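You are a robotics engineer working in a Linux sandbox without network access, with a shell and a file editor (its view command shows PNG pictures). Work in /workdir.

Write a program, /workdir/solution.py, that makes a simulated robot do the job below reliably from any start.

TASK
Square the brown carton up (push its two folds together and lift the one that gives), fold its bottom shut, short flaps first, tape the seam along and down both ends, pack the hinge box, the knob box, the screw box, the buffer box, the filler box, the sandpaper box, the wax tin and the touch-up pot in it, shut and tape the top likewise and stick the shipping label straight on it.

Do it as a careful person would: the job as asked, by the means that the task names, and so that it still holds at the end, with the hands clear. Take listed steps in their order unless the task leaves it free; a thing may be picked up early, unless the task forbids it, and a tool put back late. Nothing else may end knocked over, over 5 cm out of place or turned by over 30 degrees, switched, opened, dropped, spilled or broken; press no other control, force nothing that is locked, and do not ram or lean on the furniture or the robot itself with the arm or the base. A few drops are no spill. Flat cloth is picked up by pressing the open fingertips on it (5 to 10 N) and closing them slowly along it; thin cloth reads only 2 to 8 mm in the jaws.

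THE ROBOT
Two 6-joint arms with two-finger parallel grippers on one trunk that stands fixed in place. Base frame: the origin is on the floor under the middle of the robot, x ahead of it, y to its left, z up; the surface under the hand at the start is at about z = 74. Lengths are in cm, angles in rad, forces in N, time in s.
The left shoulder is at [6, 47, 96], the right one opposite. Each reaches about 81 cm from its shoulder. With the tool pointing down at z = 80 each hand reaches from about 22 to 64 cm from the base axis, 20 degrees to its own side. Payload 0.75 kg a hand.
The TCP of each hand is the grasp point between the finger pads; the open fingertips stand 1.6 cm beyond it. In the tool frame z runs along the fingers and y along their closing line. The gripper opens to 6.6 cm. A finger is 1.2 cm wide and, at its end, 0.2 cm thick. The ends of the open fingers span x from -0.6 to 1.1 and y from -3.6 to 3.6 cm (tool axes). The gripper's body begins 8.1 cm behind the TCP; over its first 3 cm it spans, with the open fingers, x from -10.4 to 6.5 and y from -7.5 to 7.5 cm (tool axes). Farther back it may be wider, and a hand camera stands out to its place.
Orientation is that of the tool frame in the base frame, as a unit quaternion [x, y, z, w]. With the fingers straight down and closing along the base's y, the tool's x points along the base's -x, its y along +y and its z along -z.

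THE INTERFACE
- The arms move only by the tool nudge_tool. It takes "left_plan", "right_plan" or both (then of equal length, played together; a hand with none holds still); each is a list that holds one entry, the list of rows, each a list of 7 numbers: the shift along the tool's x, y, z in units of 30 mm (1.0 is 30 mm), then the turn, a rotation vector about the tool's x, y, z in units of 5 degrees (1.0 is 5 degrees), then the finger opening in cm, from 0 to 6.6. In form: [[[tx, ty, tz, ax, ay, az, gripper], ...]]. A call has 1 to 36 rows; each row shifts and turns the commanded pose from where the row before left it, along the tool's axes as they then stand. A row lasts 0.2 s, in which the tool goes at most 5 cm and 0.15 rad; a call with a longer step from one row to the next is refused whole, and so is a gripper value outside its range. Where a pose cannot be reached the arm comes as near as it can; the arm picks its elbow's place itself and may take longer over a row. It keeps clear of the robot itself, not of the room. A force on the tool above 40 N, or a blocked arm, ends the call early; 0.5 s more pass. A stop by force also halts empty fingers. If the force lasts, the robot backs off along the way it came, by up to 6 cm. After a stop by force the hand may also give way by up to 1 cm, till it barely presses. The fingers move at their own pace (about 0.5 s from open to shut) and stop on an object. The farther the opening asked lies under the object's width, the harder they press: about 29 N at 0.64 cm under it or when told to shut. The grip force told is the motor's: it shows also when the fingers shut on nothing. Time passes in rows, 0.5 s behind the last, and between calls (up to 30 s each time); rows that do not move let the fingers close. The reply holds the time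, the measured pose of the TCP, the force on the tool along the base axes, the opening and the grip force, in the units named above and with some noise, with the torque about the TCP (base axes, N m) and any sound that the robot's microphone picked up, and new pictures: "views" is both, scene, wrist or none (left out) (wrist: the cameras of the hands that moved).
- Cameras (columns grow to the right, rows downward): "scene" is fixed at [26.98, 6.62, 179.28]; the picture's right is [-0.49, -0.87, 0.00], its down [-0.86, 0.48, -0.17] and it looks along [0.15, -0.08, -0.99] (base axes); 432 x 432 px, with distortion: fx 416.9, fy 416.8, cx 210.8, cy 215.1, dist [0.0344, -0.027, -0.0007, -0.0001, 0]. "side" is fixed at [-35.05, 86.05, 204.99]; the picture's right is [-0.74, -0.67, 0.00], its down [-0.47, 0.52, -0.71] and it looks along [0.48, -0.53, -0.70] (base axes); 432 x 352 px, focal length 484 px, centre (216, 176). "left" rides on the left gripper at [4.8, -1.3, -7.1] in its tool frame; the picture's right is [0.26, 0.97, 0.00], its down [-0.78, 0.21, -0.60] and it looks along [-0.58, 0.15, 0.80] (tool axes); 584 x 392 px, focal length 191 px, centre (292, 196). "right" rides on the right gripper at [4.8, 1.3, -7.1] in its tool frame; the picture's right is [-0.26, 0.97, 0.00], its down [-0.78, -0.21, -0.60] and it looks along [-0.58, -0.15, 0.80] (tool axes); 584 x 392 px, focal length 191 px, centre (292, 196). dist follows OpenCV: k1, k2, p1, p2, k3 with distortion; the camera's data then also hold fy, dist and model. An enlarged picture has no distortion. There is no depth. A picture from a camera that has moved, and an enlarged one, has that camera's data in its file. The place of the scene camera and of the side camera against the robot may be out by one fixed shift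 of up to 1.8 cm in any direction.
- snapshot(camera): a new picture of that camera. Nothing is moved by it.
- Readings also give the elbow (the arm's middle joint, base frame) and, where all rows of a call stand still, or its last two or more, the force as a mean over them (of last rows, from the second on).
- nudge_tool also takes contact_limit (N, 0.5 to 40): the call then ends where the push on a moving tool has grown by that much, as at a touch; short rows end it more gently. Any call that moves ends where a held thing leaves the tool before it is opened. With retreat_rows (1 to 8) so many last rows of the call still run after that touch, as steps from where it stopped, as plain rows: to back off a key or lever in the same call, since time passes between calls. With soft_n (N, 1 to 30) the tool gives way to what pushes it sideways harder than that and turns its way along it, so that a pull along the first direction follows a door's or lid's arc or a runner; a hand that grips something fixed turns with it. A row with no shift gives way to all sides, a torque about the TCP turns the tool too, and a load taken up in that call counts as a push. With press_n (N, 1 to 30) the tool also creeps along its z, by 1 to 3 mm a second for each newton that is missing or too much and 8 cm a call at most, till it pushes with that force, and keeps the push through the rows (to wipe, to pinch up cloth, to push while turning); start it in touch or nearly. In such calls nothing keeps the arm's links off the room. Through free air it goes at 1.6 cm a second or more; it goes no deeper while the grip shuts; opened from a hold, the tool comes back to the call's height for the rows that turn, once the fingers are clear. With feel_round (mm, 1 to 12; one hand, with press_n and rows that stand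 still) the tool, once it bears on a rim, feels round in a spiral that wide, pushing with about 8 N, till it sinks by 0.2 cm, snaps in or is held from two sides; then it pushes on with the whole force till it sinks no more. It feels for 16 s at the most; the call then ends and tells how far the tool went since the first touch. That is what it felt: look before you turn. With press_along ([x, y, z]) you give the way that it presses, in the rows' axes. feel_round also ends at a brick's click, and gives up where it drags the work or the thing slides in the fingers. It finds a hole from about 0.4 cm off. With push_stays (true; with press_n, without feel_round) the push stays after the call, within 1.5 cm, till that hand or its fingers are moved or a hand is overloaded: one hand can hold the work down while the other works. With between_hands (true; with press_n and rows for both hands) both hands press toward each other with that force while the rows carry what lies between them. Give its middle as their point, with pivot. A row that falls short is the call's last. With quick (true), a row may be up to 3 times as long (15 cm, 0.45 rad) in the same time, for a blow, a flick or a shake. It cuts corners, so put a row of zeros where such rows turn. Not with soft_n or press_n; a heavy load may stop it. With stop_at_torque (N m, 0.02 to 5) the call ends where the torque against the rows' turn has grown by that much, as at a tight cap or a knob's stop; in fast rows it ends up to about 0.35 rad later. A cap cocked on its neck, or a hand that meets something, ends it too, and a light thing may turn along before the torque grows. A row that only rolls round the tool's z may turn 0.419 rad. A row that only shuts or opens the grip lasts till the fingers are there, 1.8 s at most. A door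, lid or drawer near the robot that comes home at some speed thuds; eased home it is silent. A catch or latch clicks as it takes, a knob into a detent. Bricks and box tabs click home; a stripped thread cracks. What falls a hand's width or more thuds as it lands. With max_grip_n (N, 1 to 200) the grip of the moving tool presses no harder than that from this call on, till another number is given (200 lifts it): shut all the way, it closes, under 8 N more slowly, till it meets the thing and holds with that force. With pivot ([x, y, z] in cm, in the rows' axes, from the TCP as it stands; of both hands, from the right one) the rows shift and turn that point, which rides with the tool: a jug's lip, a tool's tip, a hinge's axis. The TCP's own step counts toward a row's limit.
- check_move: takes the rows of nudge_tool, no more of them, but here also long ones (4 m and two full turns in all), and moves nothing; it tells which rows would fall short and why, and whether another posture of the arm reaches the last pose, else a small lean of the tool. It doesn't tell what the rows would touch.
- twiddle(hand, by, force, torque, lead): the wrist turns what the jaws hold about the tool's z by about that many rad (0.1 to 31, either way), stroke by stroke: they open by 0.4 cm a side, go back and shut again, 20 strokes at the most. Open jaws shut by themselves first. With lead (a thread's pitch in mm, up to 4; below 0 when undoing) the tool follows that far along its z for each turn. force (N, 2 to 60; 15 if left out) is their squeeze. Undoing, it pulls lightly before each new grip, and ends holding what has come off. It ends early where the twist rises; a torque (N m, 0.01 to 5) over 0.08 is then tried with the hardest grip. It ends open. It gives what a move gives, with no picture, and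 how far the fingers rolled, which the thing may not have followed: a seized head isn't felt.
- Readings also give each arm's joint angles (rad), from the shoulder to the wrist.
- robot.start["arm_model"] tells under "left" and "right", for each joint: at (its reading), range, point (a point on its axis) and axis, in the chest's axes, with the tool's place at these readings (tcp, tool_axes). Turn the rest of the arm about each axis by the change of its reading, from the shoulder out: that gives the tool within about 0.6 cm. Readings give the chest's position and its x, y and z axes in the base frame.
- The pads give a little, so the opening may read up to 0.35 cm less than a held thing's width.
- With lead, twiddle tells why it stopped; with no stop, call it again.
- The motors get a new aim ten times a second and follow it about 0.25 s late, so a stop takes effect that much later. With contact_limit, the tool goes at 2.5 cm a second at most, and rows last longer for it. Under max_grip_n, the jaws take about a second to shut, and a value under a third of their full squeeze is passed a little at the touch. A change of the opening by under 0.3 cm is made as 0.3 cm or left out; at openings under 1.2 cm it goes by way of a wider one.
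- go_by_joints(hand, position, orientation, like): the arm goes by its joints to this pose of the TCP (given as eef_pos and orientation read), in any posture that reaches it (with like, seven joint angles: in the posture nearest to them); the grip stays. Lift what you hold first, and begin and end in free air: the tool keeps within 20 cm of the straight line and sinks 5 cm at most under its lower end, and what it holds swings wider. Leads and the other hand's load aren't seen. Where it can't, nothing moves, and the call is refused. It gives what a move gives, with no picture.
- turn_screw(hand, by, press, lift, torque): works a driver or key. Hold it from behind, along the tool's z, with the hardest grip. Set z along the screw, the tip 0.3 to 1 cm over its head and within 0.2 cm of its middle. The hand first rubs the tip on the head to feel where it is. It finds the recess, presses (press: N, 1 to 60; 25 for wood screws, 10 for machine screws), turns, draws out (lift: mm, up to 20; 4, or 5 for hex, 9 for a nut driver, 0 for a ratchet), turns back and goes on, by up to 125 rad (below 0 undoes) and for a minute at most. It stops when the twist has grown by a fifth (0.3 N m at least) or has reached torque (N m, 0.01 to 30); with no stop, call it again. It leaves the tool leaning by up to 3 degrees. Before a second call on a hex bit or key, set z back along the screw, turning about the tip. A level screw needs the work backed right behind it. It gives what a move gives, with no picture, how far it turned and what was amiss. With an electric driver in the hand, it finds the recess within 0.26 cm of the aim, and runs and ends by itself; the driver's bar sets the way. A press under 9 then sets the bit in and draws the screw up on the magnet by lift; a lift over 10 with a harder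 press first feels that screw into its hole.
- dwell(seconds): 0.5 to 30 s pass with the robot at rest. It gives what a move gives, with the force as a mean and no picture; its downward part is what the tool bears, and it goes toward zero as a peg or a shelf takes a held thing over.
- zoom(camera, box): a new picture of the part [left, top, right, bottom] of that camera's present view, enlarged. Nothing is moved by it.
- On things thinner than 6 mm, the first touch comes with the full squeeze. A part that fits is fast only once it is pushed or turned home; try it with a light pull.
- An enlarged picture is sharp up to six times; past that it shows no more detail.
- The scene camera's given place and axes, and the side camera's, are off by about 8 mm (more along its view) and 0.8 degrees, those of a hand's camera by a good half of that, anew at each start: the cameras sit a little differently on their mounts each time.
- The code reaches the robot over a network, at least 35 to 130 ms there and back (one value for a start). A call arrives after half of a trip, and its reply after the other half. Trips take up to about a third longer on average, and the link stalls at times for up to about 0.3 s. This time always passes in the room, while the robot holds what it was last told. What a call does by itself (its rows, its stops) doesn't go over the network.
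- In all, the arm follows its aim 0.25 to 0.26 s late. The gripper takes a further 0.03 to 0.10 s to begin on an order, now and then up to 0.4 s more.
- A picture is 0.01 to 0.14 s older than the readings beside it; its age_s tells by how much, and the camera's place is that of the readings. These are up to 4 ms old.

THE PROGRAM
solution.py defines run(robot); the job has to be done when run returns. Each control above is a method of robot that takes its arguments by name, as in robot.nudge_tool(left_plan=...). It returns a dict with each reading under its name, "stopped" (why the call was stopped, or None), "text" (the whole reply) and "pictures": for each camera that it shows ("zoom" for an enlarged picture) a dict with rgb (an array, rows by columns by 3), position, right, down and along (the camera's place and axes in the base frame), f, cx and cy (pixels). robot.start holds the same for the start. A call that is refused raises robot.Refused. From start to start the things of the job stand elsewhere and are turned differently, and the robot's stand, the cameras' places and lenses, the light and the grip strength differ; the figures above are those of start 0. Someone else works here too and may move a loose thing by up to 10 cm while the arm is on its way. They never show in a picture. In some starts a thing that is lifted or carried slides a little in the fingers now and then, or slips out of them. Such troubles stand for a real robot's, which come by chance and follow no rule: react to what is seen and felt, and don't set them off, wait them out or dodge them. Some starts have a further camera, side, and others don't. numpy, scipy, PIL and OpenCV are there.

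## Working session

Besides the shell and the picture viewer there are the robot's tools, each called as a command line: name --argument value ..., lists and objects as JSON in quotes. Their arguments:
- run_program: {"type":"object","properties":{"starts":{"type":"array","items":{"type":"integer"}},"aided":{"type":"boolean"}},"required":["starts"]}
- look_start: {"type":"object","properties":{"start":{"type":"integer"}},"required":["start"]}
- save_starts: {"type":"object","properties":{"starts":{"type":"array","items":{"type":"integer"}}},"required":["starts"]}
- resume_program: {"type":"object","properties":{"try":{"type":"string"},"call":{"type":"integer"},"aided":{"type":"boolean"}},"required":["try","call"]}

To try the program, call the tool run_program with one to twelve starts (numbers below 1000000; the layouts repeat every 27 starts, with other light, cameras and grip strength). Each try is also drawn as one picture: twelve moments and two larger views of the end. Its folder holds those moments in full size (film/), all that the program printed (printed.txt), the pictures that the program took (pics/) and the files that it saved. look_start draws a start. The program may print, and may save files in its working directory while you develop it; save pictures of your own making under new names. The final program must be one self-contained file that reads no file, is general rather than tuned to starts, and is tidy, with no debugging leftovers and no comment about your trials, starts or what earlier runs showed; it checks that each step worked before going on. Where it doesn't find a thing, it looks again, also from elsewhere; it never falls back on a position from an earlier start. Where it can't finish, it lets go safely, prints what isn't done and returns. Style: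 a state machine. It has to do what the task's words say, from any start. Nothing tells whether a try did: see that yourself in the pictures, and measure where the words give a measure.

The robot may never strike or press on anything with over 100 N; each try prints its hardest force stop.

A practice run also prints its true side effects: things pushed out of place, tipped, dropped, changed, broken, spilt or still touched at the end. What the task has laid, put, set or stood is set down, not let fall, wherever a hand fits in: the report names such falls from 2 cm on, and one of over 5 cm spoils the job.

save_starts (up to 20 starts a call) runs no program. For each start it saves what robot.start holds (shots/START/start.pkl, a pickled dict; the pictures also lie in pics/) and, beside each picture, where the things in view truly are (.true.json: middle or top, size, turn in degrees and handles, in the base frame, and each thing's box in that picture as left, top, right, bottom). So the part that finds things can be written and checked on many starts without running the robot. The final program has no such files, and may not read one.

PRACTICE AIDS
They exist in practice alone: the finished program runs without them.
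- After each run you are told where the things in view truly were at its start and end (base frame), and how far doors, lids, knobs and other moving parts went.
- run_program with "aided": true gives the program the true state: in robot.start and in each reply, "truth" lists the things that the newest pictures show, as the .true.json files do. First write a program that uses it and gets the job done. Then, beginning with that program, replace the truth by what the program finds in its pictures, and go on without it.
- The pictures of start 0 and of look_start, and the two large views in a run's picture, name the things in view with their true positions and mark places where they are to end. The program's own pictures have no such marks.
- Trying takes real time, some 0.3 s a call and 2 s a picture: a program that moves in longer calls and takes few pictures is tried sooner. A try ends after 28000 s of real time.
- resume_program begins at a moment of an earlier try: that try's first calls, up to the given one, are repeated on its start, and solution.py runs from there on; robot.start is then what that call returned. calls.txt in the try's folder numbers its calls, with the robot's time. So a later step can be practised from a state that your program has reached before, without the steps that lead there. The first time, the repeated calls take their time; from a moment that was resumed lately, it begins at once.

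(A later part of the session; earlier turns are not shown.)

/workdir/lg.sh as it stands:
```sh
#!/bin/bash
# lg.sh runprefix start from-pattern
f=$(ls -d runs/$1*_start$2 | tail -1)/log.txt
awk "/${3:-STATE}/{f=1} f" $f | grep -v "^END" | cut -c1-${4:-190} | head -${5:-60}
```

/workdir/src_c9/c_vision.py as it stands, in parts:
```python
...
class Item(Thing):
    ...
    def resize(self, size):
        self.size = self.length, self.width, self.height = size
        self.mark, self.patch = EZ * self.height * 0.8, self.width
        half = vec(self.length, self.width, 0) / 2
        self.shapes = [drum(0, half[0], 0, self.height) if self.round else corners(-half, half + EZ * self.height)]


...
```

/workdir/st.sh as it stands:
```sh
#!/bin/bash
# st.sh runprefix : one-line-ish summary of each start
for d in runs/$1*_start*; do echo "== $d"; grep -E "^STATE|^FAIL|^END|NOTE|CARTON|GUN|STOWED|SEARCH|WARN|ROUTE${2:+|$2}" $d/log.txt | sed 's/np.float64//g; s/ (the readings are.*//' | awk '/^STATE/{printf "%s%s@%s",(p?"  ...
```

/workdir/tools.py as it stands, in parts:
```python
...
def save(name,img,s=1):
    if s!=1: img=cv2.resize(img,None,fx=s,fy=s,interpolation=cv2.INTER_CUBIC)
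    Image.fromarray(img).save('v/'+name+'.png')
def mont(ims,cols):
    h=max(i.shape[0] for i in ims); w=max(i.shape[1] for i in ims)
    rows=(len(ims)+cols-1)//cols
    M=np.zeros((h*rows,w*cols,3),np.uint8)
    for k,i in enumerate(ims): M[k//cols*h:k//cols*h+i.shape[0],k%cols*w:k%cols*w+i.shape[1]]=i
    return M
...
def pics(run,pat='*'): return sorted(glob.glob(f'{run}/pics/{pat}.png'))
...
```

run_program --starts '[29,35,47]' --aided true

```text
start 29: the program ran to its end; ended at 203 s after 100 calls; force stops 0; side effects: kit carton back bottom is still touched; picture: runs/077_start29/film.png
truly, at the start (base frame, cm): brown carton middle [41.0, -3.5, 74.2], turned -90.0 degrees; hinge box middle [37.1, 13.9, 75.8], turned -92.0 degrees; brown carton inside top [36.5, -3.5, 82.8], turned -90.0 degrees; knob box middle [27.5, 25.7, 76.0], turned 158.0 degrees; screw box middle [65.2, 21.4, 75.4], turned -83.0 degrees; buffer box middle [35.7, 29.5, 75.1], turned -169.0 degrees; filler box middle [52.3, 16.1, 75.1], turned -78.0 degrees; sandpaper box middle [47.8, 30.5, 75.2], turned -45.0 degrees; wax tin middle [61.5, -5.5, 75.3], turned -15.0 degrees; touch-up pot middle [36.5, 22.1, 76.0], turned -11.0 degrees; shipping label middle [65.5, -28.0, 81.5], turned -90.0 degrees; end rail middle [39.0, 42.5, 84.3], turned -90.0 degrees; middle rail middle [45.5, 42.5, 84.3], turned -90.0 degrees; end rail middle [52.0, 42.5, 84.3], turned -90.0 degrees; pin hinge middle [30.5, 39.7, 76.0], turned -90.0 degrees; rail rack middle [45.5, 42.5, 75.4], turned -90.0 degrees
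truly, at the end (base frame, cm): brown carton middle [27.8, -14.5, 90.5], turned -45.0 degrees; hinge box middle [44.8, 21.5, 75.8], turned 146.0 degrees; brown carton inside top [34.3, -8.0, 93.7], turned -45.0 degrees; knob box middle [63.0, 44.0, 76.0], turned -3.0 degrees; screw box middle [65.2, 21.4, 75.4], turned -83.0 degrees; buffer box middle [35.7, 29.5, 75.1], turned -169.0 degrees; filler box middle [52.3, 16.1, 75.1], turned -78.0 degrees; sandpaper box middle [47.8, 30.5, 75.2], turned -45.0 degrees; wax tin middle [61.5, -5.5, 75.3], turned -15.0 degrees; touch-up pot middle [58.2, 33.4, 76.0], turned -86.0 degrees; shipping label middle [65.5, -28.0, 81.5], turned -90.0 degrees; brown carton back bottom flap middle [41.8, -2.0, 97.3], turned to -3.0 degrees (shut 90.0, open 0.0); brown carton back wall middle [40.5, -2.9, 88.0], turned to 93.6 degrees (shut 90.0, open 0.0); brown carton left bottom flap middle [26.5, 0.6, 98.4], turned to -0.0 degrees (shut 90.0, open 0.0); brown carton right bottom flap middle [43.8, -16.5, 97.9], turned to -0.0 degrees (shut 90.0, open 0.0); brown carton front bottom flap middle [28.9, -13.7, 99.8], turned to 0.4 degrees (shut 90.0, open 0.0)
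truly, parts that move: brown carton back bottom flap turns from 90 (shut) to 0 (open) degrees: 0 at the start, -3 to 0.6 on the way, -3 at the end; brown carton back wall turns from 90 (shut) to 0 (open) degrees: 178 at the start, 45 to 178 on the way, 93.6 at the end; brown carton front bottom flap turns from 90 (shut) to 0 (open) degrees: 0 at the start, 0 to 0.4 on the way, 0.4 at the end; brown carton left bottom flap turns from 90 (shut) to 0 (open) degrees: 0 at the start, 0 to 0 on the way, -0 at the end; brown carton left wall turns from 90 (shut) to 0 (open) degrees: 2 at the start, 2 to 91.1 on the way, 87.9 at the end; brown carton right wall turns from 90 (shut) to 0 (open) degrees: 2 at the start, 2 to 135 on the way, 87.9 at the end; brown carton back top flap turns from 90 (shut) to 0 (open) degrees: 0 at the start, 0 to 0 on the way, 0 at the end; brown carton left top flap turns from 90 (shut) to 0 (open) degrees: 0 at the start, 0 to 0 on the way, 0 at the end

start 35: the program ran to its end; ended at 970 s after 441 calls; force stops 0; side effects: none; picture: runs/077_start35/film.png
truly, at the start (base frame, cm): brown carton middle [44.8, -2.0, 74.2], turned -85.0 degrees; hinge box middle [32.7, 13.5, 75.8], turned -7.0 degrees; brown carton inside top [40.3, -2.4, 82.8], turned -85.0 degrees; knob box middle [31.6, 23.3, 76.0], turned -139.0 degrees; screw box middle [47.7, 19.2, 75.4], turned -98.0 degrees; buffer box middle [41.1, 22.5, 75.1], turned 90.0 degrees; filler box middle [61.3, 35.6, 75.1], turned -143.0 degrees; sandpaper box middle [62.2, 8.1, 75.2], turned -87.0 degrees; wax tin middle [58.6, 25.3, 75.3], turned -154.0 degrees; touch-up pot middle [49.1, 28.5, 76.0], turned 159.0 degrees; shipping label middle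 [66.2, -26.3, 81.5], turned -94.0 degrees; end rail middle [39.0, 42.5, 84.3], turned -90.0 degrees; middle rail middle [45.5, 42.5, 84.3], turned -90.0 degrees; end rail middle [52.0, 42.5, 84.3], turned -90.0 degrees; pin hinge middle [30.5, 39.7, 76.0], turned -90.0 degrees; brown carton left bottom flap middle [35.5, 0.7, 74.9], turned to 0.0 degrees (shut 90.0, open 0.0)
truly, at the end (base frame, cm): brown carton middle [40.7, 0.3, 79.2], turned -35.0 degrees; hinge box middle [37.9, -3.8, 76.1], turned 146.0 degrees; brown carton inside top [35.7, -6.8, 74.8], turned -35.0 degrees; knob box middle [35.3, -11.4, 76.6], turned 149.0 degrees; screw box middle [37.8, -4.2, 79.3], turned 146.0 degrees; buffer box middle [26.5, -5.1, 75.8], turned -38.0 degrees; filler box middle [30.9, 0.4, 75.8], turned -35.0 degrees; sandpaper box middle [44.1, -8.5, 76.0], turned -38.0 degrees; wax tin middle [40.4, -14.4, 76.0], turned -174.0 degrees; touch-up pot middle [31.1, -8.5, 76.6], turned 126.0 degrees; shipping label middle [37.9, -3.8, 84.5], turned -125.0 degrees; brown carton left top flap middle [29.3, -2.3, 83.9], turned to 90.0 degrees (shut 90.0, open 0.0); brown carton left wall middle [25.7, 0.2, 79.2], turned to 89.5 degrees (shut 90.0, open 0.0); brown carton front top flap middle [38.2, -3.2, 84.3], turned to 90.3 degrees (shut 90.0, open 0.0); brown carton back top flap middle [33.2, -10.4, 84.3], turned to 90.1 degrees (shut 90.0, open 0.0); brown carton left bottom flap middle [29.3, -2.3, 74.5], turned to 89.7 degrees (shut 90.0, open 0.0)
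truly, parts that move: brown carton left bottom flap turns from 90 (shut) to 0 (open) degrees: 0 at the start, 0 to 172 on the way, 89.7 at the end; brown carton back bottom flap turns from 90 (shut) to 0 (open) degrees: 0 at the start, -9.5 to 90.9 on the way, 90 at the end; brown carton right bottom flap turns from 90 (shut) to 0 (open) degrees: -0 at the start, -0 to 172 on the way, 89.8 at the end; brown carton back wall turns from 90 (shut) to 0 (open) degrees: 178 at the start, 45 to 178 on the way, 90.5 at the end; brown carton front bottom flap turns from 90 (shut) to 0 (open) degrees: 0 at the start, -1.4 to 90.8 on the way, 90 at the end; brown carton right wall turns from 90 (shut) to 0 (open) degrees: 2 at the start, 2 to 135 on the way, 89.5 at the end; brown carton back top flap turns from 90 (shut) to 0 (open) degrees: 0 at the start, -0.2 to 90.3 on the way, 90.1 at the end; brown carton left wall turns from 90 (shut) to 0 (open) degrees: 2 at the start, 2 to 90.8 on the way, 89.5 at the end

start 47: the program ran to its end; ended at 200 s after 92 calls; force stops 0; side effects: kit carton back bottom is still touched; picture: runs/077_start47/film.png
truly, at the start (base frame, cm): brown carton middle [50.9, -4.2, 74.2], turned -92.0 degrees; hinge box middle [36.2, 17.1, 75.8], turned -97.0 degrees; brown carton inside top [46.4, -4.0, 82.8], turned -92.0 degrees; knob box middle [29.5, 28.4, 76.0], turned 119.0 degrees; screw box middle [45.9, 24.8, 75.4], turned -104.0 degrees; buffer box middle [29.4, 2.6, 75.1], turned -45.0 degrees; filler box middle [45.3, 12.4, 75.1], turned 8.0 degrees; sandpaper box middle [53.2, 28.4, 75.2], turned -94.0 degrees; wax tin middle [63.0, 23.6, 75.3], turned -58.0 degrees; touch-up pot middle [55.3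, 17.7, 76.0], turned 18.0 degrees; shipping label middle [72.2, -26.4, 81.5], turned -120.0 degrees; brown carton front bottom flap middle [41.5, -3.9, 74.2], turned to 0.0 degrees (shut 90.0, open 0.0); brown carton left bottom flap middle [42.0, -0.4, 74.9], turned to 0.0 degrees (shut 90.0, open 0.0); end rail middle [39.0, 42.5, 84.3], turned -90.0 degrees; middle rail middle [45.5, 42.5, 84.3], turned -90.0 degrees; brown carton back bottom flap middle [40.9, -20.8, 75.2], turned to 0.0 degrees (shut 90.0, open 0.0)
truly, at the end (base frame, cm): brown carton middle [27.3, -14.3, 90.2], turned -46.0 degrees; hinge box middle [36.2, 17.1, 75.8], turned -97.0 degrees; brown carton inside top [34.0, -8.0, 93.5], turned -46.0 degrees; knob box middle [29.5, 28.4, 76.0], turned 119.0 degrees; screw box middle [45.9, 24.8, 75.4], turned -104.0 degrees; buffer box middle [39.1, 29.7, 75.1], turned 152.0 degrees; filler box middle [61.4, 35.8, 75.1], turned 169.0 degrees; sandpaper box middle [53.2, 28.4, 75.2], turned -94.0 degrees; wax tin middle [63.0, 23.6, 75.3], turned -58.0 degrees; touch-up pot middle [55.3, 17.7, 76.0], turned 18.0 degrees; shipping label middle [72.2, -26.4, 81.5], turned -120.0 degrees; brown carton back bottom flap middle [41.6, -2.3, 97.3], turned to -3.0 degrees (shut 90.0, open 0.0); brown carton back wall middle [40.5, -3.2, 88.0], turned to 94.1 degrees (shut 90.0, open 0.0); brown carton left bottom flap middle [26.4, 0.7, 98.2], turned to 0.0 degrees (shut 90.0, open 0.0); brown carton right bottom flap middle [43.3, -16.8, 97.8], turned to -0.0 degrees (shut 90.0, open 0.0); brown carton front bottom flap middle [28.3, -13.6, 99.5], turned to 0.2 degrees (shut 90.0, open 0.0)
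truly, parts that move: brown carton front bottom flap turns from 90 (shut) to 0 (open) degrees: 0 at the start, 0 to 0.3 on the way, 0.2 at the end; brown carton left bottom flap turns from 90 (shut) to 0 (open) degrees: 0 at the start, 0 to 0 on the way, 0 at the end; brown carton back bottom flap turns from 90 (shut) to 0 (open) degrees: 0 at the start, -3.8 to 0.5 on the way, -3 at the end; brown carton right bottom flap turns from 90 (shut) to 0 (open) degrees: -0 at the start, -0 to -0 on the way, -0 at the end; brown carton right wall turns from 90 (shut) to 0 (open) degrees: 2 at the start, 2 to 135 on the way, 87 at the end; brown carton back top flap turns from 90 (shut) to 0 (open) degrees: 0 at the start, 0 to 0 on the way, 0 at the end; brown carton back wall turns from 90 (shut) to 0 (open) degrees: 178 at the start, 45 to 178 on the way, 94.1 at the end; brown carton left wall turns from 90 (shut) to 0 (open) degrees: 2 at the start, 2 to 90 on the way, 89.4 at the end
```

```bash
cd /workdir; ./st.sh 077 "plan_squaring"
```

```text
== runs/077_start29
survey@0 clear@8
  PLAN plan_squaring 3.12 slide [-3. 0.] shift 6 x 0 stop (27, 40, 0) fork (27, 0) 3.4s
clear@49
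  PLAN plan_squaring 4.67 slide [0. 0.] shift 6 x 0 stop (27, 40, 0) fork (27, 0) 2.9s
open_up@49
  PLAN plan_squaring 4.27 slide [0. 0.] shift 6 x 0 stop (27, 40, 0) fork (27, 0) 1.7s
assess@71
  SEARCH knob box False [63.18 43.59] -> [63.18 43.59] [0.2 -0.4] -1
  CARTON assess lying 4 m0.72 [39.2 -10.1 -1.8] err [0.3 -0.5 -0.2] yaw -1 tilt 0 wall [87.9]/89 flaps [-0.0, -0.0, None, 0.0] / [0. 0. 0. 0.] 0.2s
stand@79
  CARTON stand bottom up 2 m0.41 [35.7 -8.2 43.9] err [1.5 0.5 -3. ] yaw -1 tilt 98 wall [86.4]/89 flaps [-0.0, -0.0, 0.4, -3.0] / [-6. -15. 24. -7.] 0.1s
  CARTON stand bottom up 4 m0.31 [36.2 -10. 47.5] err [1. -0.3 -3. ] yaw 2 tilt 98 wall [86.4]/83 flaps [-0.0, -0.0, 0.4, -3.0] / [0. -21. 28. -10.] 1.1s
FAIL stand 97 Trouble('the carton does not look as it should') 1596
END stand 100 t 202 ['shutting the bottom', 'taping the bottom', 'turning the carton over', 'packing', 'shutting the top', 'taping the top', 'labelling']
== runs/077_start35
survey@0 clear@8
  PLAN plan_squaring 2.69 slide [-9. 4.5] shift 12 x 0 stop (27, 40, 0) fork (20, 0) 3.6s
  SEARCH flat carton True [35.65 1.2 ] -> [39.35 0.15] [0.4 -0.7] -2
clear@40
  PLAN plan_squaring 3.77 slide [0. 0.] shift 9 x 0 stop (27, 40, 0) fork (20, 0) 2.9s
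open_up@40
  PLAN plan_squaring 3.77 slide [0. 0.] shift 9 x 0 stop (27, 40, 0) fork (20, 0) 1.5s
assess@60
  CARTON assess lying 4 m0.79 [39.2 -9.9 -4. ] err [0.4 -0.7 -0.2] yaw -1 tilt 0 wall [88.0]/87 flaps [-0.0, 0.0, None, 0.0] / [0. 0. 0. 0.] 0.2s
stand@68
  CARTON stand bottom up 2 m0.67 [34. -8.1 45. ] err [0.8 -0.1 -1.9] yaw -1 tilt 95 wall [86.7]/88 flaps [-0.0, 0.0, 0.2, -5.1] / [-3. -8. 24. -8.] 0.1s
fold_short@82
  CARTON fold_short bottom up 2 m0.90 [34. -8.2 47.2] err [0.2 -0.6 -0. ] yaw -1 tilt 90 wall [85.4]/88 flaps [172.0, 0.0, 0.2, -0.9] / [170. 5. -2. -2.] 0.1s
  CARTON fold_short bottom up 4 m0.86 [35.3 -8.4 53.1] err [0.1 -0.6 -0. ] yaw -1 tilt 90 wall [87.6]/87 flaps [112.7, 112.5, -1.4, -0.8] / [106. 110. 0. -2.] 0.3s
fold_long@110
  WARN fold_long:1882 left slack 0 at 9/16 q=[44. 55. 28. 45. 91. -89.]
  WARN fold_long:1884 left slack -1 at 2/9 q=[45. 56. 27. 45. 91. -86.]
  CARTON fold_long bottom up 4 m0.89 [34.9 -7.8 53.5] err [0.2 -0.5 -0. ] yaw -0 tilt 90 wall [89.2]/89 flaps [105.5, 104.7, 52.0, 49.9] / [88. 88. 52. 52.] 0.1s
fetch_gun@124
  GUN m0.73 2 [-0.3 0. -0.32] 11.6 roller err [-1.47 -0.6 0.27] nominal err [2.64 -0.45 0.02]
tape@139 return_gun@165 check_seam@171
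  CARTON check_seam bottom up 4 m0.85 [35.2 -8. 52.8] err [0.3 -0.5 -0. ] yaw -1 tilt 90 wall [88.8]/89 flaps [105.5, 104.6, 90.8, 90.8] / [90. 90. 89. 89.] 0.1s
turn_over@179
  CARTON turn_over upright 4 m0.90 [32.5 -1.1 5.4] err [0.1 -0.7 -0. ] yaw -1 tilt 90 wall [88.8]/90 flaps [0.5, 1.1, -0.2, 1.1] / [1. 0. -1. -1.] 0.2s
pack@207
  STOWED filler box [3.5 7.6 0.6] true (array([3.1, 8.8, 2.2]), (2.0), 4)
pack@220
  STOWED buffer box [-3.63 8.41 0.6 ] true (array([-4. , 9. , 2.1]), (-1.0), 4)
pack@235
  SEARCH wax tin True [59.31 24.36] -> [59.06 24.25] [0.5 -1.1] -0
  STOWED wax tin [-3.5 -8.6 0.6] true (array([-3.5, -7.8, 2.2]), (43.0), 3)
pack@249
  STOWED hinge box [3.8 0.08 0.6 ] true (array([3.5, 0.9, 2.5]), (1.0), 5)
pack@265
  STOWED knob box [-3.55 -2.86 0.6 ] true (array([-3.8, -2.1, 2.7]), (7.0), 6)
pack@279
  STOWED touch-up pot [-3.89 1.63 0.6 ] true (array([-3.9, 2.9, 2.6]), (-16.0), 7)
pack@291
  STOWED sandpaper box [3.44 -7.77 0.6 ] true (array([3.4, -7.1, 2. ]), (-1.0), 0)
pack@306
  STOWED screw box [3.54 -0.12 4.2 ] true (array([3.3, 0.6, 5.5]), (2.0), 3)
pack@320
  CARTON pack upright 4 m0.74 [32.5 -1.1 5.4] err [0.1 -0.8 -0. ] yaw -1 tilt 90 wall [88.8]/90 flaps [0.5, 1.1, -0.2, 1.0] / [0. 0. 0. -1.] 0.1s
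fold_short@328
  CARTON fold_short upright 4 m0.80 [35.9 -7.2 54.2] err [0.5 -0.8 -0. ] yaw -1 tilt 90 wall [88.8]/90 flaps [85.0, 87.7, -0.2, 1.0] / [85. 84. -1. 2.] 0.3s
fold_long@346
  CARTON fold_long upright 4 m0.89 [35.9 -7.2 54.2] err [0.5 -0.8 -0. ] yaw -1 tilt 90 wall [89.4]/90 flaps [87.9, 87.9, 52.6, 52.6] / [88. 88. 59. 54.] 0.1s
fetch_gun@360
  GUN m0.74 2 [0. 0. -0.55] 5.0 roller err [-1.08 -0.59 0.2 ] nominal err [1.09 -0.52 0.04]
tape@373
  NOTE 381 stick:1935 heard: rip, snap, rip
  NOTE 383 stick:1935 heard: snap, rip
return_gun@402
  WARN return_gun:1974 right slack -2 at 26/27 q=[9. 1. 113. 0. 65. -177.]
  WARN return_gun:1975 right slack -2 at 0/18 q=[9. 2. 114. 0. 64. -177.]
  WARN return_gun:1980 right slack -2 at 0/6 q=[9. 20. 123. 0. 38. -177.]
check_seam@408
  CARTON check_seam upright 4 m0.91 [36. -7.5 53.9] err [0.4 -0.8 -0. ] yaw -1 tilt 90 wall [89.5]/90 flaps [90.0, 90.0, 90.2, 90.3] / [90. 90. 87. 87.] 0.1s
take_label@416 lay_label@428
  WARN lay_label:2119 right slack -2 at 8/9 q=[85. 59. 37. 118. -107. 15.]
  NOTE 438 lay_label:2119 right hand out of reach, approached as far as the arm can: row 8 (row 8: joint 5 at its end (1 is at the shoulder); short by 0.8 cm and 0.017 rad)
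FAIL lay_label 438 Trouble('right hand out of reach, approached as far as the arm can: row 8 (row 8: joint 5 at its end (1 is at the shoulder); short by 0.8 cm and 0.017 rad)') 1504
END lay_label 441 t 969 ['labelling']
== runs/077_start47
survey@0
  SEARCH wax tin True [63.25 23.94] -> [63.25 23.88] [0.2 0.3] 0
clear@8
  PLAN plan_squaring 2.20 slide [-6. 2.5] shift 9 x 0 stop (27, 40, 0) fork (20, 0) 5.0s
  SEARCH flat carton True [45. -1.42] -> [47.38 -2.32] [-0.4 0.1] 1
clear@43
  PLAN plan_squaring 3.63 slide [0. 0.] shift 6 x -2.5 stop (27, 40, 0) fork (20, 0) 3.1s
open_up@43
  PLAN plan_squaring 3.63 slide [0. 0.] shift 6 x -2.5 stop (27, 40, 0) fork (20, 0) 1.7s
assess@65
  CARTON assess lying 4 m0.77 [47.5 -8.8 -5.8] err [0.3 -0.1 -0.2] yaw 0 tilt 0 wall [87.0]/88 flaps [-0.0, 0.0, 0.3, 0.0] / [0. 0. 0. 0.] 0.2s
stand@73
  CARTON stand bottom up 2 m0.47 [35.3 -8. 43.1] err [1.3 0.7 -2.8] yaw -1 tilt 97 wall [87.0]/88 flaps [-0.0, 0.0, 0.2, -3.0] / [-6. -12. 22. -7.] 0.1s
  CARTON stand bottom up 4 m0.45 [35.8 -9. 47.5] err [1.3 0.3 -2.7] yaw 4 tilt 97 wall [85.9]/84 flaps [-0.0, 0.0, 0.2, -3.0] / [-4. -16. 23. -10.] 1.0s
FAIL stand 89 Trouble('the carton does not look as it should') 1596
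END stand 92 t 199 ['shutting the bottom', 'taping the bottom', 'turning the carton over', 'packing', 'shutting the top', 'taping the top', 'labelling']
```

View /workdir/runs/077_start35/film.png

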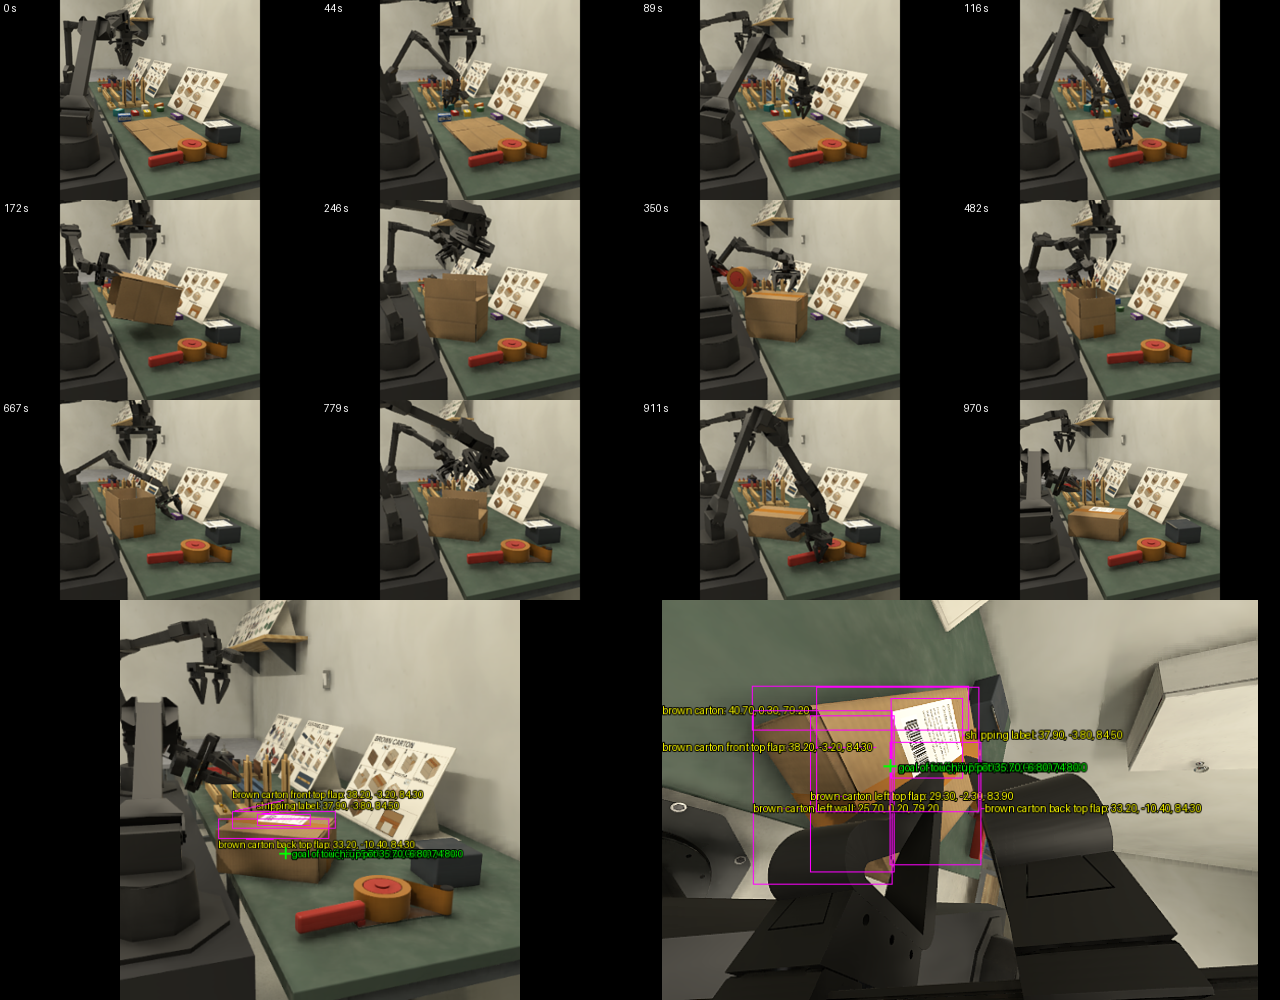

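```bash
cd /workdir; ./lg.sh 077 35 "STATE tape 139" 150 28 | sed 's/ g2\.[0-9]//'; ./lg.sh 077 35 "STATE tape 373" 150 31| sed 's/ g2\.[0-9]//'
```

```text
STATE tape 139 t 305
140 307 tape:1940 l [29.3 -3.6 102.5] e[0. -0. -0.1] F[3 -10 1] g6.6
141 310 tape:1941 l [29.4 -4.1 93.1] e[0.1 -0.5 2.2] F[-4 1 24] g6.5
  PLAN plan_tape_start -40 0.0s
142 312 tape:1943 r [60.2 -24.2 99.8] e[-0. -0.2 -1. ] F[14 1 -4]
143 313 stick:1935 r [58.3 -23.1 99.8] e[0.1 -0.6 -1. ] F[14 0 -4] heard: rip
144 315 tape:1945 r [59.2 -23.5 103.2] e[-0. -0.2 -1. ] F[0 0 -8]
145 316 stick:1935 r [58.4 -23.1 103. ] e[0.2 -0.5 -1.1] F[14 0 -4] heard: rip
146 319 tape:1947 r [52. -18.1 112.1] e[0.4 -0.3 -1. ] F[10 2 -1]
147 321 stick:1935 r [51.8 -17.9 110.3] e[0.1 -0.2 0.2] F[10 2 5] heard: rip
148 322 stick:1935 r [49.6 -16.4 110.4] e[0.2 -0.4 0.3] F[9 2 4] heard: rip
149 324 stick:1935 r [47. -14.4 110.7] e[0.1 -0.3 0.4] F[8 3 4] heard: rip
150 325 stick:1935 r [44.3 -12.5 111. ] e[0.1 -0.4 0.4] F[7 3 4] heard: rip
151 327 stick:1935 r [41.4 -10.3 111.4] e[0.2 -0.3 0.4] F[7 4 5] heard: rip
152 333 tape:1951 l [38.3 -3.3 96.5] e[0. -0.1 0.1] F[-11 9 -3] g6.6
153 334 tape:1952 l [38.1 -4. 93.3] e[-0.1 -0.7 2.6] F[6 -7 22] g6.6
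154 336 stick:1935 r [38.1 -8. 111.8] e[0.1 -0.4 0.4] F[6 4 5] heard: rip
155 338 stick:1935 r [34.4 -5.4 112.2] e[-0.1 -0.4 0.5] F[-4 -6 -8]
156 339 stick:1935 r [34.5 -5.2 112.2] e[-0. -0.2 0.9] F[3 2 8] heard: rip
157 341 stick:1935 r [31. -2.4 112.4] e[0.2 -0.2 0.9] F[0 -5 0] heard: rip
158 343 stick:1935 r [27. 0.4 112.5] e[0.2 -0.3 1. ] F[0 -6 0] heard: rip
159 347 tape:1954 r [13.8 9.9 104.4] e[-0.2 -0.2 -0.6] F[1 -2 -3]
160 348 stick:1935 r [14.7 9. 104.4] e[-1.1 0.2 -0.6] F[-6 14 -3] heard: rip
161 350 tape:1956 r [14.5 9.7 101.8] e[-0.2 0. -0.3] F[-1 2 -2]
162 351 stick:1935 r [14.8 8.9 101.4] e[-1.1 0.2 -0.7] F[-6 14 -4] heard: rip
163 353 tape:1959 r [17.4 7.2 104. ] e[-1. 0.3 -0.7] F[-5 14 -4] heard: snap
164 356 tape:1964 r [21. 4.9 115. ] e[-0.4 0.2 -0.3] F[1 0 -8]
165 359 tape:1967 l [35.1 12.7 104.9] e[-0.2 -0.1 0.3] F[8 -5 1] g6.6 r [30.3 -1.9 117.1] e[-0.1 0.1 -0.5] F[3 8 0]
STATE tape 373 t 838
374 841 tape:1940 l [30.5 -3.1 94.5] e[0.3 0. 0.3] F[4 -8 0] g6.6
375 844 tape:1941 l [30.5 -3.7 84.7] e[0.2 -0.5 2.3] F[-7 8 24] g6.6
  PLAN plan_tape_start -30 0.0s
376 845 tape:1943 r [59.4 -21.7 93.9] e[-0.2 0. -0.5] F[14 2 -5]
377 847 stick:1935 r [57.6 -20.5 93.8] e[0.1 -0.3 -0.6] F[11 1 -5]
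378 848 stick:1935 r [57.4 -20.5 93.9] e[0.2 -0.5 -0.4] F[14 1 -5]
379 848 stick:1935 r [57.1 -20.4 93.9] e[0.3 -0.6 -0.5] F[15 -1 -4]
380 850 stick:1935 r [57.2 -20.3 94.8] e[0.4 -0.5 -0.5] F[3 -1 -9]
381 851 stick:1935 r [57.1 -20.4 92.8] e[0.2 -0.6 -0.7] F[5 -2 -2] heard: rip, snap, rip
  NOTE 381 stick:1935 heard: rip, snap, rip
382 853 tape:1945 r [58.4 -21. 96.9] e[-0.1 0. -0.8] F[-1 0 -9]
383 854 stick:1935 r [57.2 -20.4 96.8] e[0.4 -0.6 -0.9] F[15 0 -4] heard: snap, rip
  NOTE 383 stick:1935 heard: snap, rip
384 857 tape:1947 r [52.8 -16.9 103.3] e[0.1 -0.1 -0.9] F[9 3 -3]
385 858 stick:1935 r [52.8 -16.6 101.5] e[0. 0.2 0.3] F[3 0 7] heard: rip
386 860 stick:1935 r [50.5 -15.2 101.6] e[0.1 0. 0.3] F[8 3 2] heard: rip
387 861 stick:1935 r [48. -13.5 101.9] e[0. -0.1 0.4] F[8 2 2] heard: rip
388 863 stick:1935 r [45.2 -11.5 102.1] e[-0. -0.1 0.3] F[7 4 2] heard: rip
389 864 stick:1935 r [42.3 -9.3 102.6] e[0. -0.1 0.4] F[7 4 4] heard: rip
390 870 tape:1951 l [39.5 -2.5 87.8] e[0.2 0.1 -0.2] F[-9 8 0] g6.6
391 872 tape:1952 l [39.8 -3.3 85. ] e[0.5 -0.6 2.7] F[-2 2 18] g6.6
392 874 stick:1935 r [39.1 -7. 103.1] e[0.1 -0.1 0.5] F[5 4 2] heard: rip
393 876 stick:1935 r [35.6 -4.6 103.5] e[0. -0.1 0.7] F[1 0 -1] heard: rip
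394 878 stick:1935 r [32.1 -1.6 103.7] e[0.2 0.2 0.7] F[-2 -7 0] heard: rip
395 880 stick:1935 r [28. 1.2 103.7] e[0.2 0.1 0.6] F[-2 -7 1] heard: rip
396 884 tape:1954 r [14.9 10.4 95.9] e[-0.2 0.1 -0.6] F[3 -11 -4]
397 885 stick:1935 r [15.7 9.3 95.9] e[-1.3 0.4 -0.5] F[-7 14 -5] heard: rip
398 887 tape:1956 r [15.6 9.8 92.8] e[-0.3 0.1 -0.7] F[0 2 -2]
399 888 stick:1935 r [15.8 9.3 93. ] e[-1.2 0.4 -0.5] F[-7 14 -6] heard: rip
400 890 tape:1959 r [18.6 7.6 95.6] e[-1. 0.5 -0.4] F[-4 13 -4] heard: snap
```

```bash
cd /workdir; sed -n '/^SHORT_ARC/,/^def needed_room/p' src/d_plan.py | sed -n '4,200p'; sed -n '/^class Gun/,/^class Label/p' src/c_vision.py; sed -n '/^def fit_hanging_gun/,/^$/p' src/c_vision.py; cat tools.py | head -40
```

```text
def short_pusher(carton, hand, inward, up, gap=6.4, squared=0.0):
    """The inner fingertip so far in from this hand's short flap's hinge; the outer finger straddles the wall."""
    side = SIDE[hand]
    hinge = Pose((WIDE, -side * LONG, 0), rz(-carton.shear * (1 - squared))) @ Pose((-WIDE, 0, 0), rz(90 - 90 * side))
    return carton.top @ hinge @ tip_at((2.5, inward - gap / 2, up), ry(-15) @ DOWN)


def long_pusher(top, hand, angle, out=0.0, radius=6.3, shift=(0, 0, 0)):
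    """The open fingertips on this hand's long flap."""
    side = -SIDE[hand]
    flap = flap_pose(top, 0, side, angle)
    tilt, twist = (45, np.interp(angle, (0, 80), (-28, 0))) if hand == LEFT else (33, 0)
    R = turn(flap.R[:, 0], twist) @ top.R @ rz(90 + 90 * side) @ ry(-tilt) @ DOWN
    return tip_at(flap @ vec(0.5 + out, 0, radius) + top.R @ shift, R)


def seam_holder(top, up):
    """The open left hand, a finger on each long flap."""
    return top @ tip_at((0, 7, up), end_tool(LEFT, 35))


GUN_GRIP = Pose((-4.1, -1.7, GUN_HIGH - 0.55), DOWN @ rz(180))
GUN_HANGING = Pose((-4.6, -1.7, -0.7), axes((0.78, 0, -0.625), (0.6, 0, 0.8)))
TAPE_CELLS, ROLLER_OFF = 13, vec(-0.3, -0.6, 0.7)


def gun_at(top, y, z, lean):
    """The gun with its roller on the seam at y and z, its handle leaning toward +y."""
    R = rx(-lean) @ np.c_[-EZ, -EY, -EX]
    return top @ Pose(vec(0, y, z) + ROLLER_OFF - R @ ROLLER, R)


def plan_gun_grip(gun, obstacles):
    def grip(twist, pitch):
        return Pose(GUN_GRIP.p, ry(-pitch) @ rz(twist) @ GUN_GRIP.R)

    merit, option = best_of(product((0, -6, 6, -12, 12), (0, -8, 8)), lambda twist, pitch: rate(
        RIGHT, [gun @ grip(twist, pitch) + up for up in (vec(0, 0, 0), 5 * EZ, gun.R @ vec(-4, 0, 14))], 5, obstacles)
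        - abs(twist) / 20 - abs(pitch) / 30)
    return merit, grip(*option)


def plan_tape_start(top, obstacles):
    """How far the gun may lean out at the first end wall."""
    def merit(lean):
        return min(0.8, *(clearance(gun_at(top, -15.3, z, lean) @ GUN, obstacles) for z in (-4, 0))) - lean / 100

    return best_of(product((-40, -35, -30, -25)), merit)[1][0]


# ---------------------------------------------------------------- turning over

def squeezers(bottom, out, aslant=0.0, steep=0.0):
    """Both hands on the end walls; `bottom` lies in the taped bottom, z toward the top."""
    poses = {}
    for hand, swing, pitch in ((LEFT, 41 * aslant, 25 * steep - 12 * aslant), (RIGHT, 19 * aslant, 22 * steep)):
        side, lean = SIDE[hand], rx(-SIDE[hand] * pitch) @ rz(swing)
        up = EZ * 2.5 * (1 if pitch >= 0 else -1)
        tip = vec(0, -side * (LONG + out + 0.5 * abs(sind(swing))), 6.4) + up - lean @ up
        poses[hand] = bottom @ tip_at(tip, lean @ axes((0, side, 0), EX))
    return poses


def needed_room(work, packing):
class Gun(Thing):
    def __init__(self):
        shapes = [drum(ROLL, ROLL_RADIUS, 0.3, 5.4), corners((-15, -3, 1.2), (-1.9, -0.5, 4.6))]
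        super().__init__("tape gun", look_of([RED, ORANGE], maybe=[CARD]), shapes, ROLL + EZ * 5, 10,
                         range(-180, 180, 30), (1.2, 1.2, 10))

    def blocks(self):
        return super().blocks() + [Block.around(self.name, self.pose, corners((7, -6.4, 0), (15.4, -1, 5.8)))]


class Label(Thing):
def fit_hanging_gun(views, gun, tool, hanging):
    """The tool's pose in the frame of the gun that it holds, and how well that matches."""
    def changed(x):
        return Pose(hanging.p + vec(x[0], 0, x[1]), rz(x[3]) @ ry(x[2]) @ hanging.R)

import pickle, json, numpy as np, cv2
from PIL import Image
def st(i): return pickle.load(open(f'shots/{i}/start.pkl','rb'))
def truth(i):
    import glob
    out={}
    for f in sorted(glob.glob(f'shots/{i}/pics/*.true.json')):
        for t in json.load(open(f))['things']: out.setdefault(t['name'],t)
    return out
def save(name,img,s=1):
    if s!=1: img=cv2.resize(img,None,fx=s,fy=s,interpolation=cv2.INTER_CUBIC)
    Image.fromarray(img).save('v/'+name+'.png')
def mont(ims,cols):
    h=max(i.shape[0] for i in ims); w=max(i.shape[1] for i in ims)
    rows=(len(ims)+cols-1)//cols
    M=np.zeros((h*rows,w*cols,3),np.uint8)
    for k,i in enumerate(ims): M[k//cols*h:k//cols*h+i.shape[0],k%cols*w:k%cols*w+i.shape[1]]=i
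    return M
import glob, sys, os
def lastrun():
    return sorted(glob.glob('runs/*'))[-1]
def pic(path):
    d=json.load(open(path[:-4]+'.json')); d={k:(np.array(v) if isinstance(v,list) else v) for k,v in d.items()}
    d['rgb']=np.array(Image.open(path).convert('RGB')); return d
def pics(run,pat='*'): return sorted(glob.glob(f'{run}/pics/{pat}.png'))
def show(paths,cols=3,s=1,name='a'):
    ims=[]
    for p in paths:
        im=np.array(Image.open(p).convert('RGB'))
        if s!=1: im=cv2.resize(im,None,fx=s,fy=s,interpolation=cv2.INTER_AREA if s<1 else cv2.INTER_CUBIC)
        cv2.putText(im,os.path.basename(p)[:-4],(3,14),0,0.5,(255,255,0),1); ims.append(im)
    save(name,mont(ims,cols))
```

```bash
cd /workdir; ls exp notes* *.md 2>/dev/null | tr '\n' ' '; grep -l "snap" runs/0[0-6]*/log.txt | while read f; do echo "$f rips $(grep -o rip $f | wc -l) snaps $(grep -o snap $f | wc -l)"; done; grep -n "def tape" -A32 exp/g.py | cut -c1-200 | head -60
```

```text
exp: e1.py e10.py e11.py e12.py e13.py e14.py e15.py e16.py e17.py e18.py e19.py e2.py e20.py e21.py e22.py e23.py e24.py e25.py e26.py e27.py e28.py e29.py e3.py e30.py e31.py e32.py e33.py e4.py e4b.py e5.py e6.py e7.py e7b.py e8.py e9.py g.py p.py q.py runs/051_start2/log.txt rips 1 snaps 1
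runs/053_start2/log.txt rips 4 snaps 1
runs/054_start2/log.txt rips 1 snaps 1
runs/056_start2/log.txt rips 10 snaps 2
runs/057_start2/log.txt rips 12 snaps 2
runs/068_start2/log.txt rips 13 snaps 1
69:def tape(m,C,off=(-.3,-.6,.7)):
70-    L,R=m.arms.values(); n=[0]
71-    def g(y,z,th): return gun(C,y+off[1],z+off[2],th,x=off[0])
72-    def see(y,cam='scene'):
73-        look(m,C@vec(0,y,0),14,cam)
74-        if not DRY and m.robot.truth.get('red tape gun',{}).get('n')==m.robot.n: say('    roller',C.inv()@truegun(m)@ROLLER)
75-    def go(*way,speed=.8,spin=5):
76-        m.move(right=[g(*w) for w in way],speed=speed,spin=spin,free=False); n[0]+=1 if DRY else heard(m,'rip')
77-    def stick(k,y,z,th,nrm,d):
78-        for more,along in((0,0),(.4,0),(.8,0),(.8,.9),(.8,-.9),(1.3,0)):
79-            go((y-nrm[0]*(d+more)+nrm[1]*along,z-nrm[1]*(d+more)-nrm[0]*along,th))
80-            if n[0]>=k: return d+more
81-        see(y); raise Trouble('cell %d'%k)
82-    m.world=None
83-    go((-15.3,-4,-40),speed=2); see(-12)
84-    d=stick(1,-13.6,-4,-40,(-1,0),.9)
85-    go((-14,-3,-40),(-14,-.7,-40)); stick(2,-13.6,-.7,-40,(-1,0),d); see(-12)
86-    go((-14.5,0,-40),(-14.5,3.3,-28),(-10.8,3.3,-15),speed=1.4); d=1.2
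87-    for k in range(9):
88-        if k==5:
89-            see(0)
90-            m.move(left=[L.goal+vec(0,0,5),L.goal+vec(0,0,7)+C.R@vec(3,2,0),longpusher(C,LEFT,90,3,r=3,y=0)]); n[0]+=0 if DRY else heard(m,'rip')
91-            m.move(left=longpusher(C,LEFT,90,-2.8,r=3,y=0),speed=1,free=False)
92-        d=stick(3+k,-10.8+2.7*k,1.5,-15+k*k*.47,(0,1),d)
93-    see(8)
94-    go((11.5,2.5,25),(15,2.5,50),(14.7,-.7,58),speed=1.4)
95-    d=stick(12,13.6,-.7,58,(1,0),1.3); see(10)
96-    go((13.8,-1,58),(13.8,-3.6,58)); d=stick(13,13.6,-3.6,58,(1,0),d); see(10)
97-    for th in(45,38,30):
98-        go((13.6-d,-3.8,th))
99-        if DRY or heard(m,'snap'): break
100-    see(10)
101-    go((16,-4,th),(16,4,20),speed=1.5)
```

```bash
cd /workdir; for r in 051 053 054 056 057; do echo "== $r"; grep -E "heard|roller" runs/${r}_start2/log.txt | sed 's/tip//; s/ g [0-9.]*//' | cut -c1-130 | head -14; sed -n '/^def run(robot)/,$p' runs/${r}_start2/solution.py | grep -E "gun\(|stick|go\(" | cut -c1-170 | head -8; done
```

```text
== 051
    roller [  0.92 -13.85  -5.84]
    roller [  0.43 -13.82  -0.99]
131 269.0  r  [38.2 -6.9 110.4] err [0.4 -0.1 0.2] F [3 6 1] heard: rip, snap
    roller [-10.13   2.35   1.87]
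    roller [-8.32  1.77  0.74]
    roller [-6.96 10.51 -0.33]
    roller [-6.96 10.51 -0.33]
    roller [-6.43 11.67 -5.4 ]
    roller [-6.43 11.67 -5.4 ]
    roller [-6.58 12.03 -5.75]
    roller [-6.5  12.43 -5.8 ]
    def g(y,z,th): return gun(C,y-.8,z-.3,th,x=.3)
        if not DRY and m.robot.truth['red tape gun']['n']==m.robot.n: say('    roller',C.inv()@truegun(m)@ROLLER)
== 053
    roller [0.01 1.76 1.52]
146 289.9  r  [21.2 4.8 110.2] err [-0.1 0.1 0. ] F [1 -10 -6] heard: rip, rip, rip
    roller [ 0.26 10.46  1.42]
    roller [ 0.19 12.52  1.42]
150 294.9  r  [15.6 8.7 105.4] err [-0.8 0.4 0.1] F [-1 2 0] heard: rip
    roller [ 0.14 13.37 -0.87]
    roller [ 0.39 13.46 -5.  ]
154 299.1  r  [18.6 6.5 103.9] err [-0.8 0.4 -0.5] F [-3 13 -3] heard: snap
    roller [ 0.34 13.72 -4.92]
    roller [ 0.19 14.23 -4.56]
    roller [-0.11 14.2  -3.94]
    roller [-0.07 16.79 -4.38]
    roller [ 0.11 -3.49 12.31]
    roller [ 0.11 -3.49 12.31]
    def g(y,z,th): return gun(C,y-.3,z+.7,th,x=-.3)
        if not DRY and m.robot.truth['red tape gun']['n']==m.robot.n: say('    roller',C.inv()@truegun(m)@ROLLER)
== 054
    roller [  0.6  -15.56  -3.61]
129 260.2  r  [59.2 -23.6 97.3] err [0.7 -1. -0.6] F [18 -4 -4] heard: rip
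    roller [  0.45 -13.95  -5.3 ]
    roller [  0.23 -13.84  -6.14]
    roller [  0.24 -13.74  -6.03]
    roller [ -0.59 -13.9   -5.41]
    roller [ -0.1  -13.83  -1.36]
    roller [ -0.38 -13.95  -1.61]
141 278.0  r  [37.5 -7.2 111.1] err [0.2 -0.1 0.1] F [6 4 3] heard: snap
    roller [-8.2   2.94  1.89]
    def g(y,z,th): return gun(C,y-.6,z+.7,th,x=-.3)
        if not DRY and m.robot.truth['red tape gun']['n']==m.robot.n: say('    roller',C.inv()@truegun(m)@ROLLER)
== 056
128 259.5  r  [58.2 -22.7 100.4] err [0.8 -1. -0.3] F [17 -3 -3] heard: rip
    roller [  0.45 -13.79  -3.92]
131 263.1  r  [58.2 -22.8 103.5] err [0.8 -1.1 -0.9] F [19 -1 -1] heard: rip
    roller [  0.13 -13.75  -0.79]
    roller [ -0.04 -10.6    3.34]
    roller [ 0.45 -9.64  1.53]
137 269.5  r  [50.8 -16.8 109.9] err [-0. 0.1 0.4] F [10 3 5] heard: rip
    roller [ 0.21 -9.53  1.45]
139 273.6  r  [38.4 -7.9 111.3] err [0.2 -0.2 0.7] F [6 5 5] heard: rip, rip, rip
    roller [0.18 2.4  1.45]
141 278.9  l  [38.2 -2.4 96.6] err [0.1 0. 0.2] F [-10 8 -1] heard: rip
143 284.9  r  [26.7 0.9 112. ] err [0.3 -0.1 0.9] F [0 -7 -1] heard: rip, rip
    roller [ 0.35 10.18  1.46]
    roller [-0.08 14.55 -1.05]
    def g(y,z,th): return gun(C,y-.6,z+.7,th,x=-.3)
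        if not DRY and m.robot.truth['red tape gun']['n']==m.robot.n: say('    roller',C.inv()@truegun(m)@ROLLER)
    def go(*way,speed=.7,spin=5):
            r=go((y-n[0]*d,z-n[1]*d,th)); see(y)
    go((-14,-3,-40),(-14,0,-40))
    go((-14.5,0,-40),(-14.5,3.5,-28),(-10.3,3.5,-15),speed=1.2); see(-10)
    go((-6,1.5-d,-12),(2.5,1.5-d,-5),speed=1); see(0)
    go((6,1.5-d,5),(11,1.3-d,15),speed=1); see(8)
== 057
129 259.9  r  [58.3 -22.8 100.1] err [0.7 -1. -0.4] F [17 -2 -4] heard: rip
132 263.9  r  [58.2 -22.7 103.2] err [0.8 -1.1 -0.8] F [18 -2 -2] heard: rip
134 268.6  r  [51.3 -17.2 109.9] err [0. -0. 0.3] F [11 3 4] heard: rip
135 270.2  r  [48.2 -15.1 110. ] err [0.2 -0.2 0.3] F [9 3 4] heard: rip
136 271.9  r  [45.4 -13.1 110.2] err [0.2 -0.2 0.3] F [8 3 4] heard: rip
137 273.5  r  [42.3 -10.8 110.7] err [0.2 -0.3 0.5] F [7 3 5] heard: rip
138 275.4  r  [38.9 -8.3 111.2] err [0.2 -0.3 0.6] F [6 4 6] heard: rip
141 284.7  r  [35. -5.6 111.7] err [0.1 -0.2 0.6] F [-1 -2 -5] heard: rip
142 286.8  r  [31.1 -2.6 111.9] err [0.2 -0.2 0.5] F [-2 -7 -1] heard: rip
143 288.8  r  [26.8 0.6 111.8] err [0.3 -0.2 0.5] F [-1 -7 -2] heard: rip, rip
    roller [ 0.09 10.18  1.47]
    roller [-0.03 13.43 -1.05]
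154 302.4  r  [15.4 8.4 101.5] err [-1. 0.3 -0.4] F [-7 16 -4] heard: snap, rip
    roller [-0.02 13.38 -4.97]
    m.move(left=[L.goal+vec(0,0,5),L.goal+vec(-5,12,12)],right=[gun(C,0,5,0),gun(C,-16,5,-10)],free=False)
```

```bash
cd /workdir; ls runs/077_start35/pics | awk -F_ '$1>=168 && $1<=180 || $1>=405' | grep png | tr '\n' ' '; python3 - <<'E'
from tools import *
import re
P=[p for p in pics('runs/077_start35') if 408<int(os.path.basename(p)[:3])<=416]
ims=[cv2.resize(np.array(Image.open(p).convert('RGB'))[20:250,170:430],None,fx=2.2,fy=2.2,interpolation=cv2.INTER_CUBIC) for p in P]
save('a',mont(ims,2))
E
```

```text
168_right.png 170_left.png 405_left.png 407_right.png 409_right.png 411_right.png 421_right.png 423_left.png 460_right.png 462_left.png 464_left.png 466_right.png 468_right.png 471_right.png 486_right.png 492_scene.png 493_left.png 494_right.png 
```

View /workdir/v/a.png

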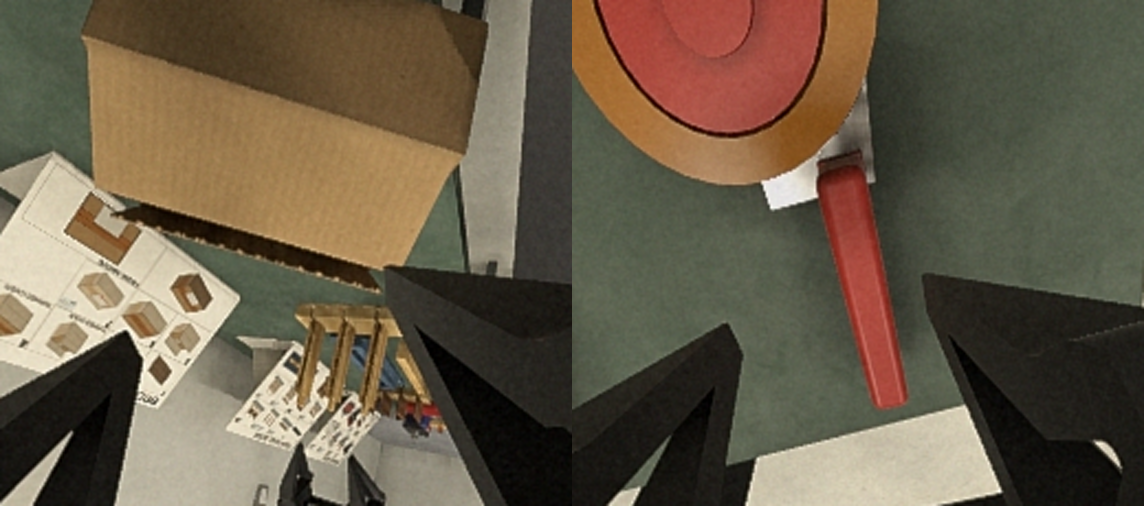

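```bash
cd /workdir; python3 - <<'E'
from tools import *
P=['runs/077_start35/pics/%s.png'%n for n in('462_left','464_left','466_right','468_right')]
ims=[cv2.resize(np.array(Image.open(p).convert('RGB'))[0:220,150:430],None,fx=2,fy=2,interpolation=cv2.INTER_CUBIC) for p in P]
save('a',mont(ims,2))
E
```

```text
(no output)
```

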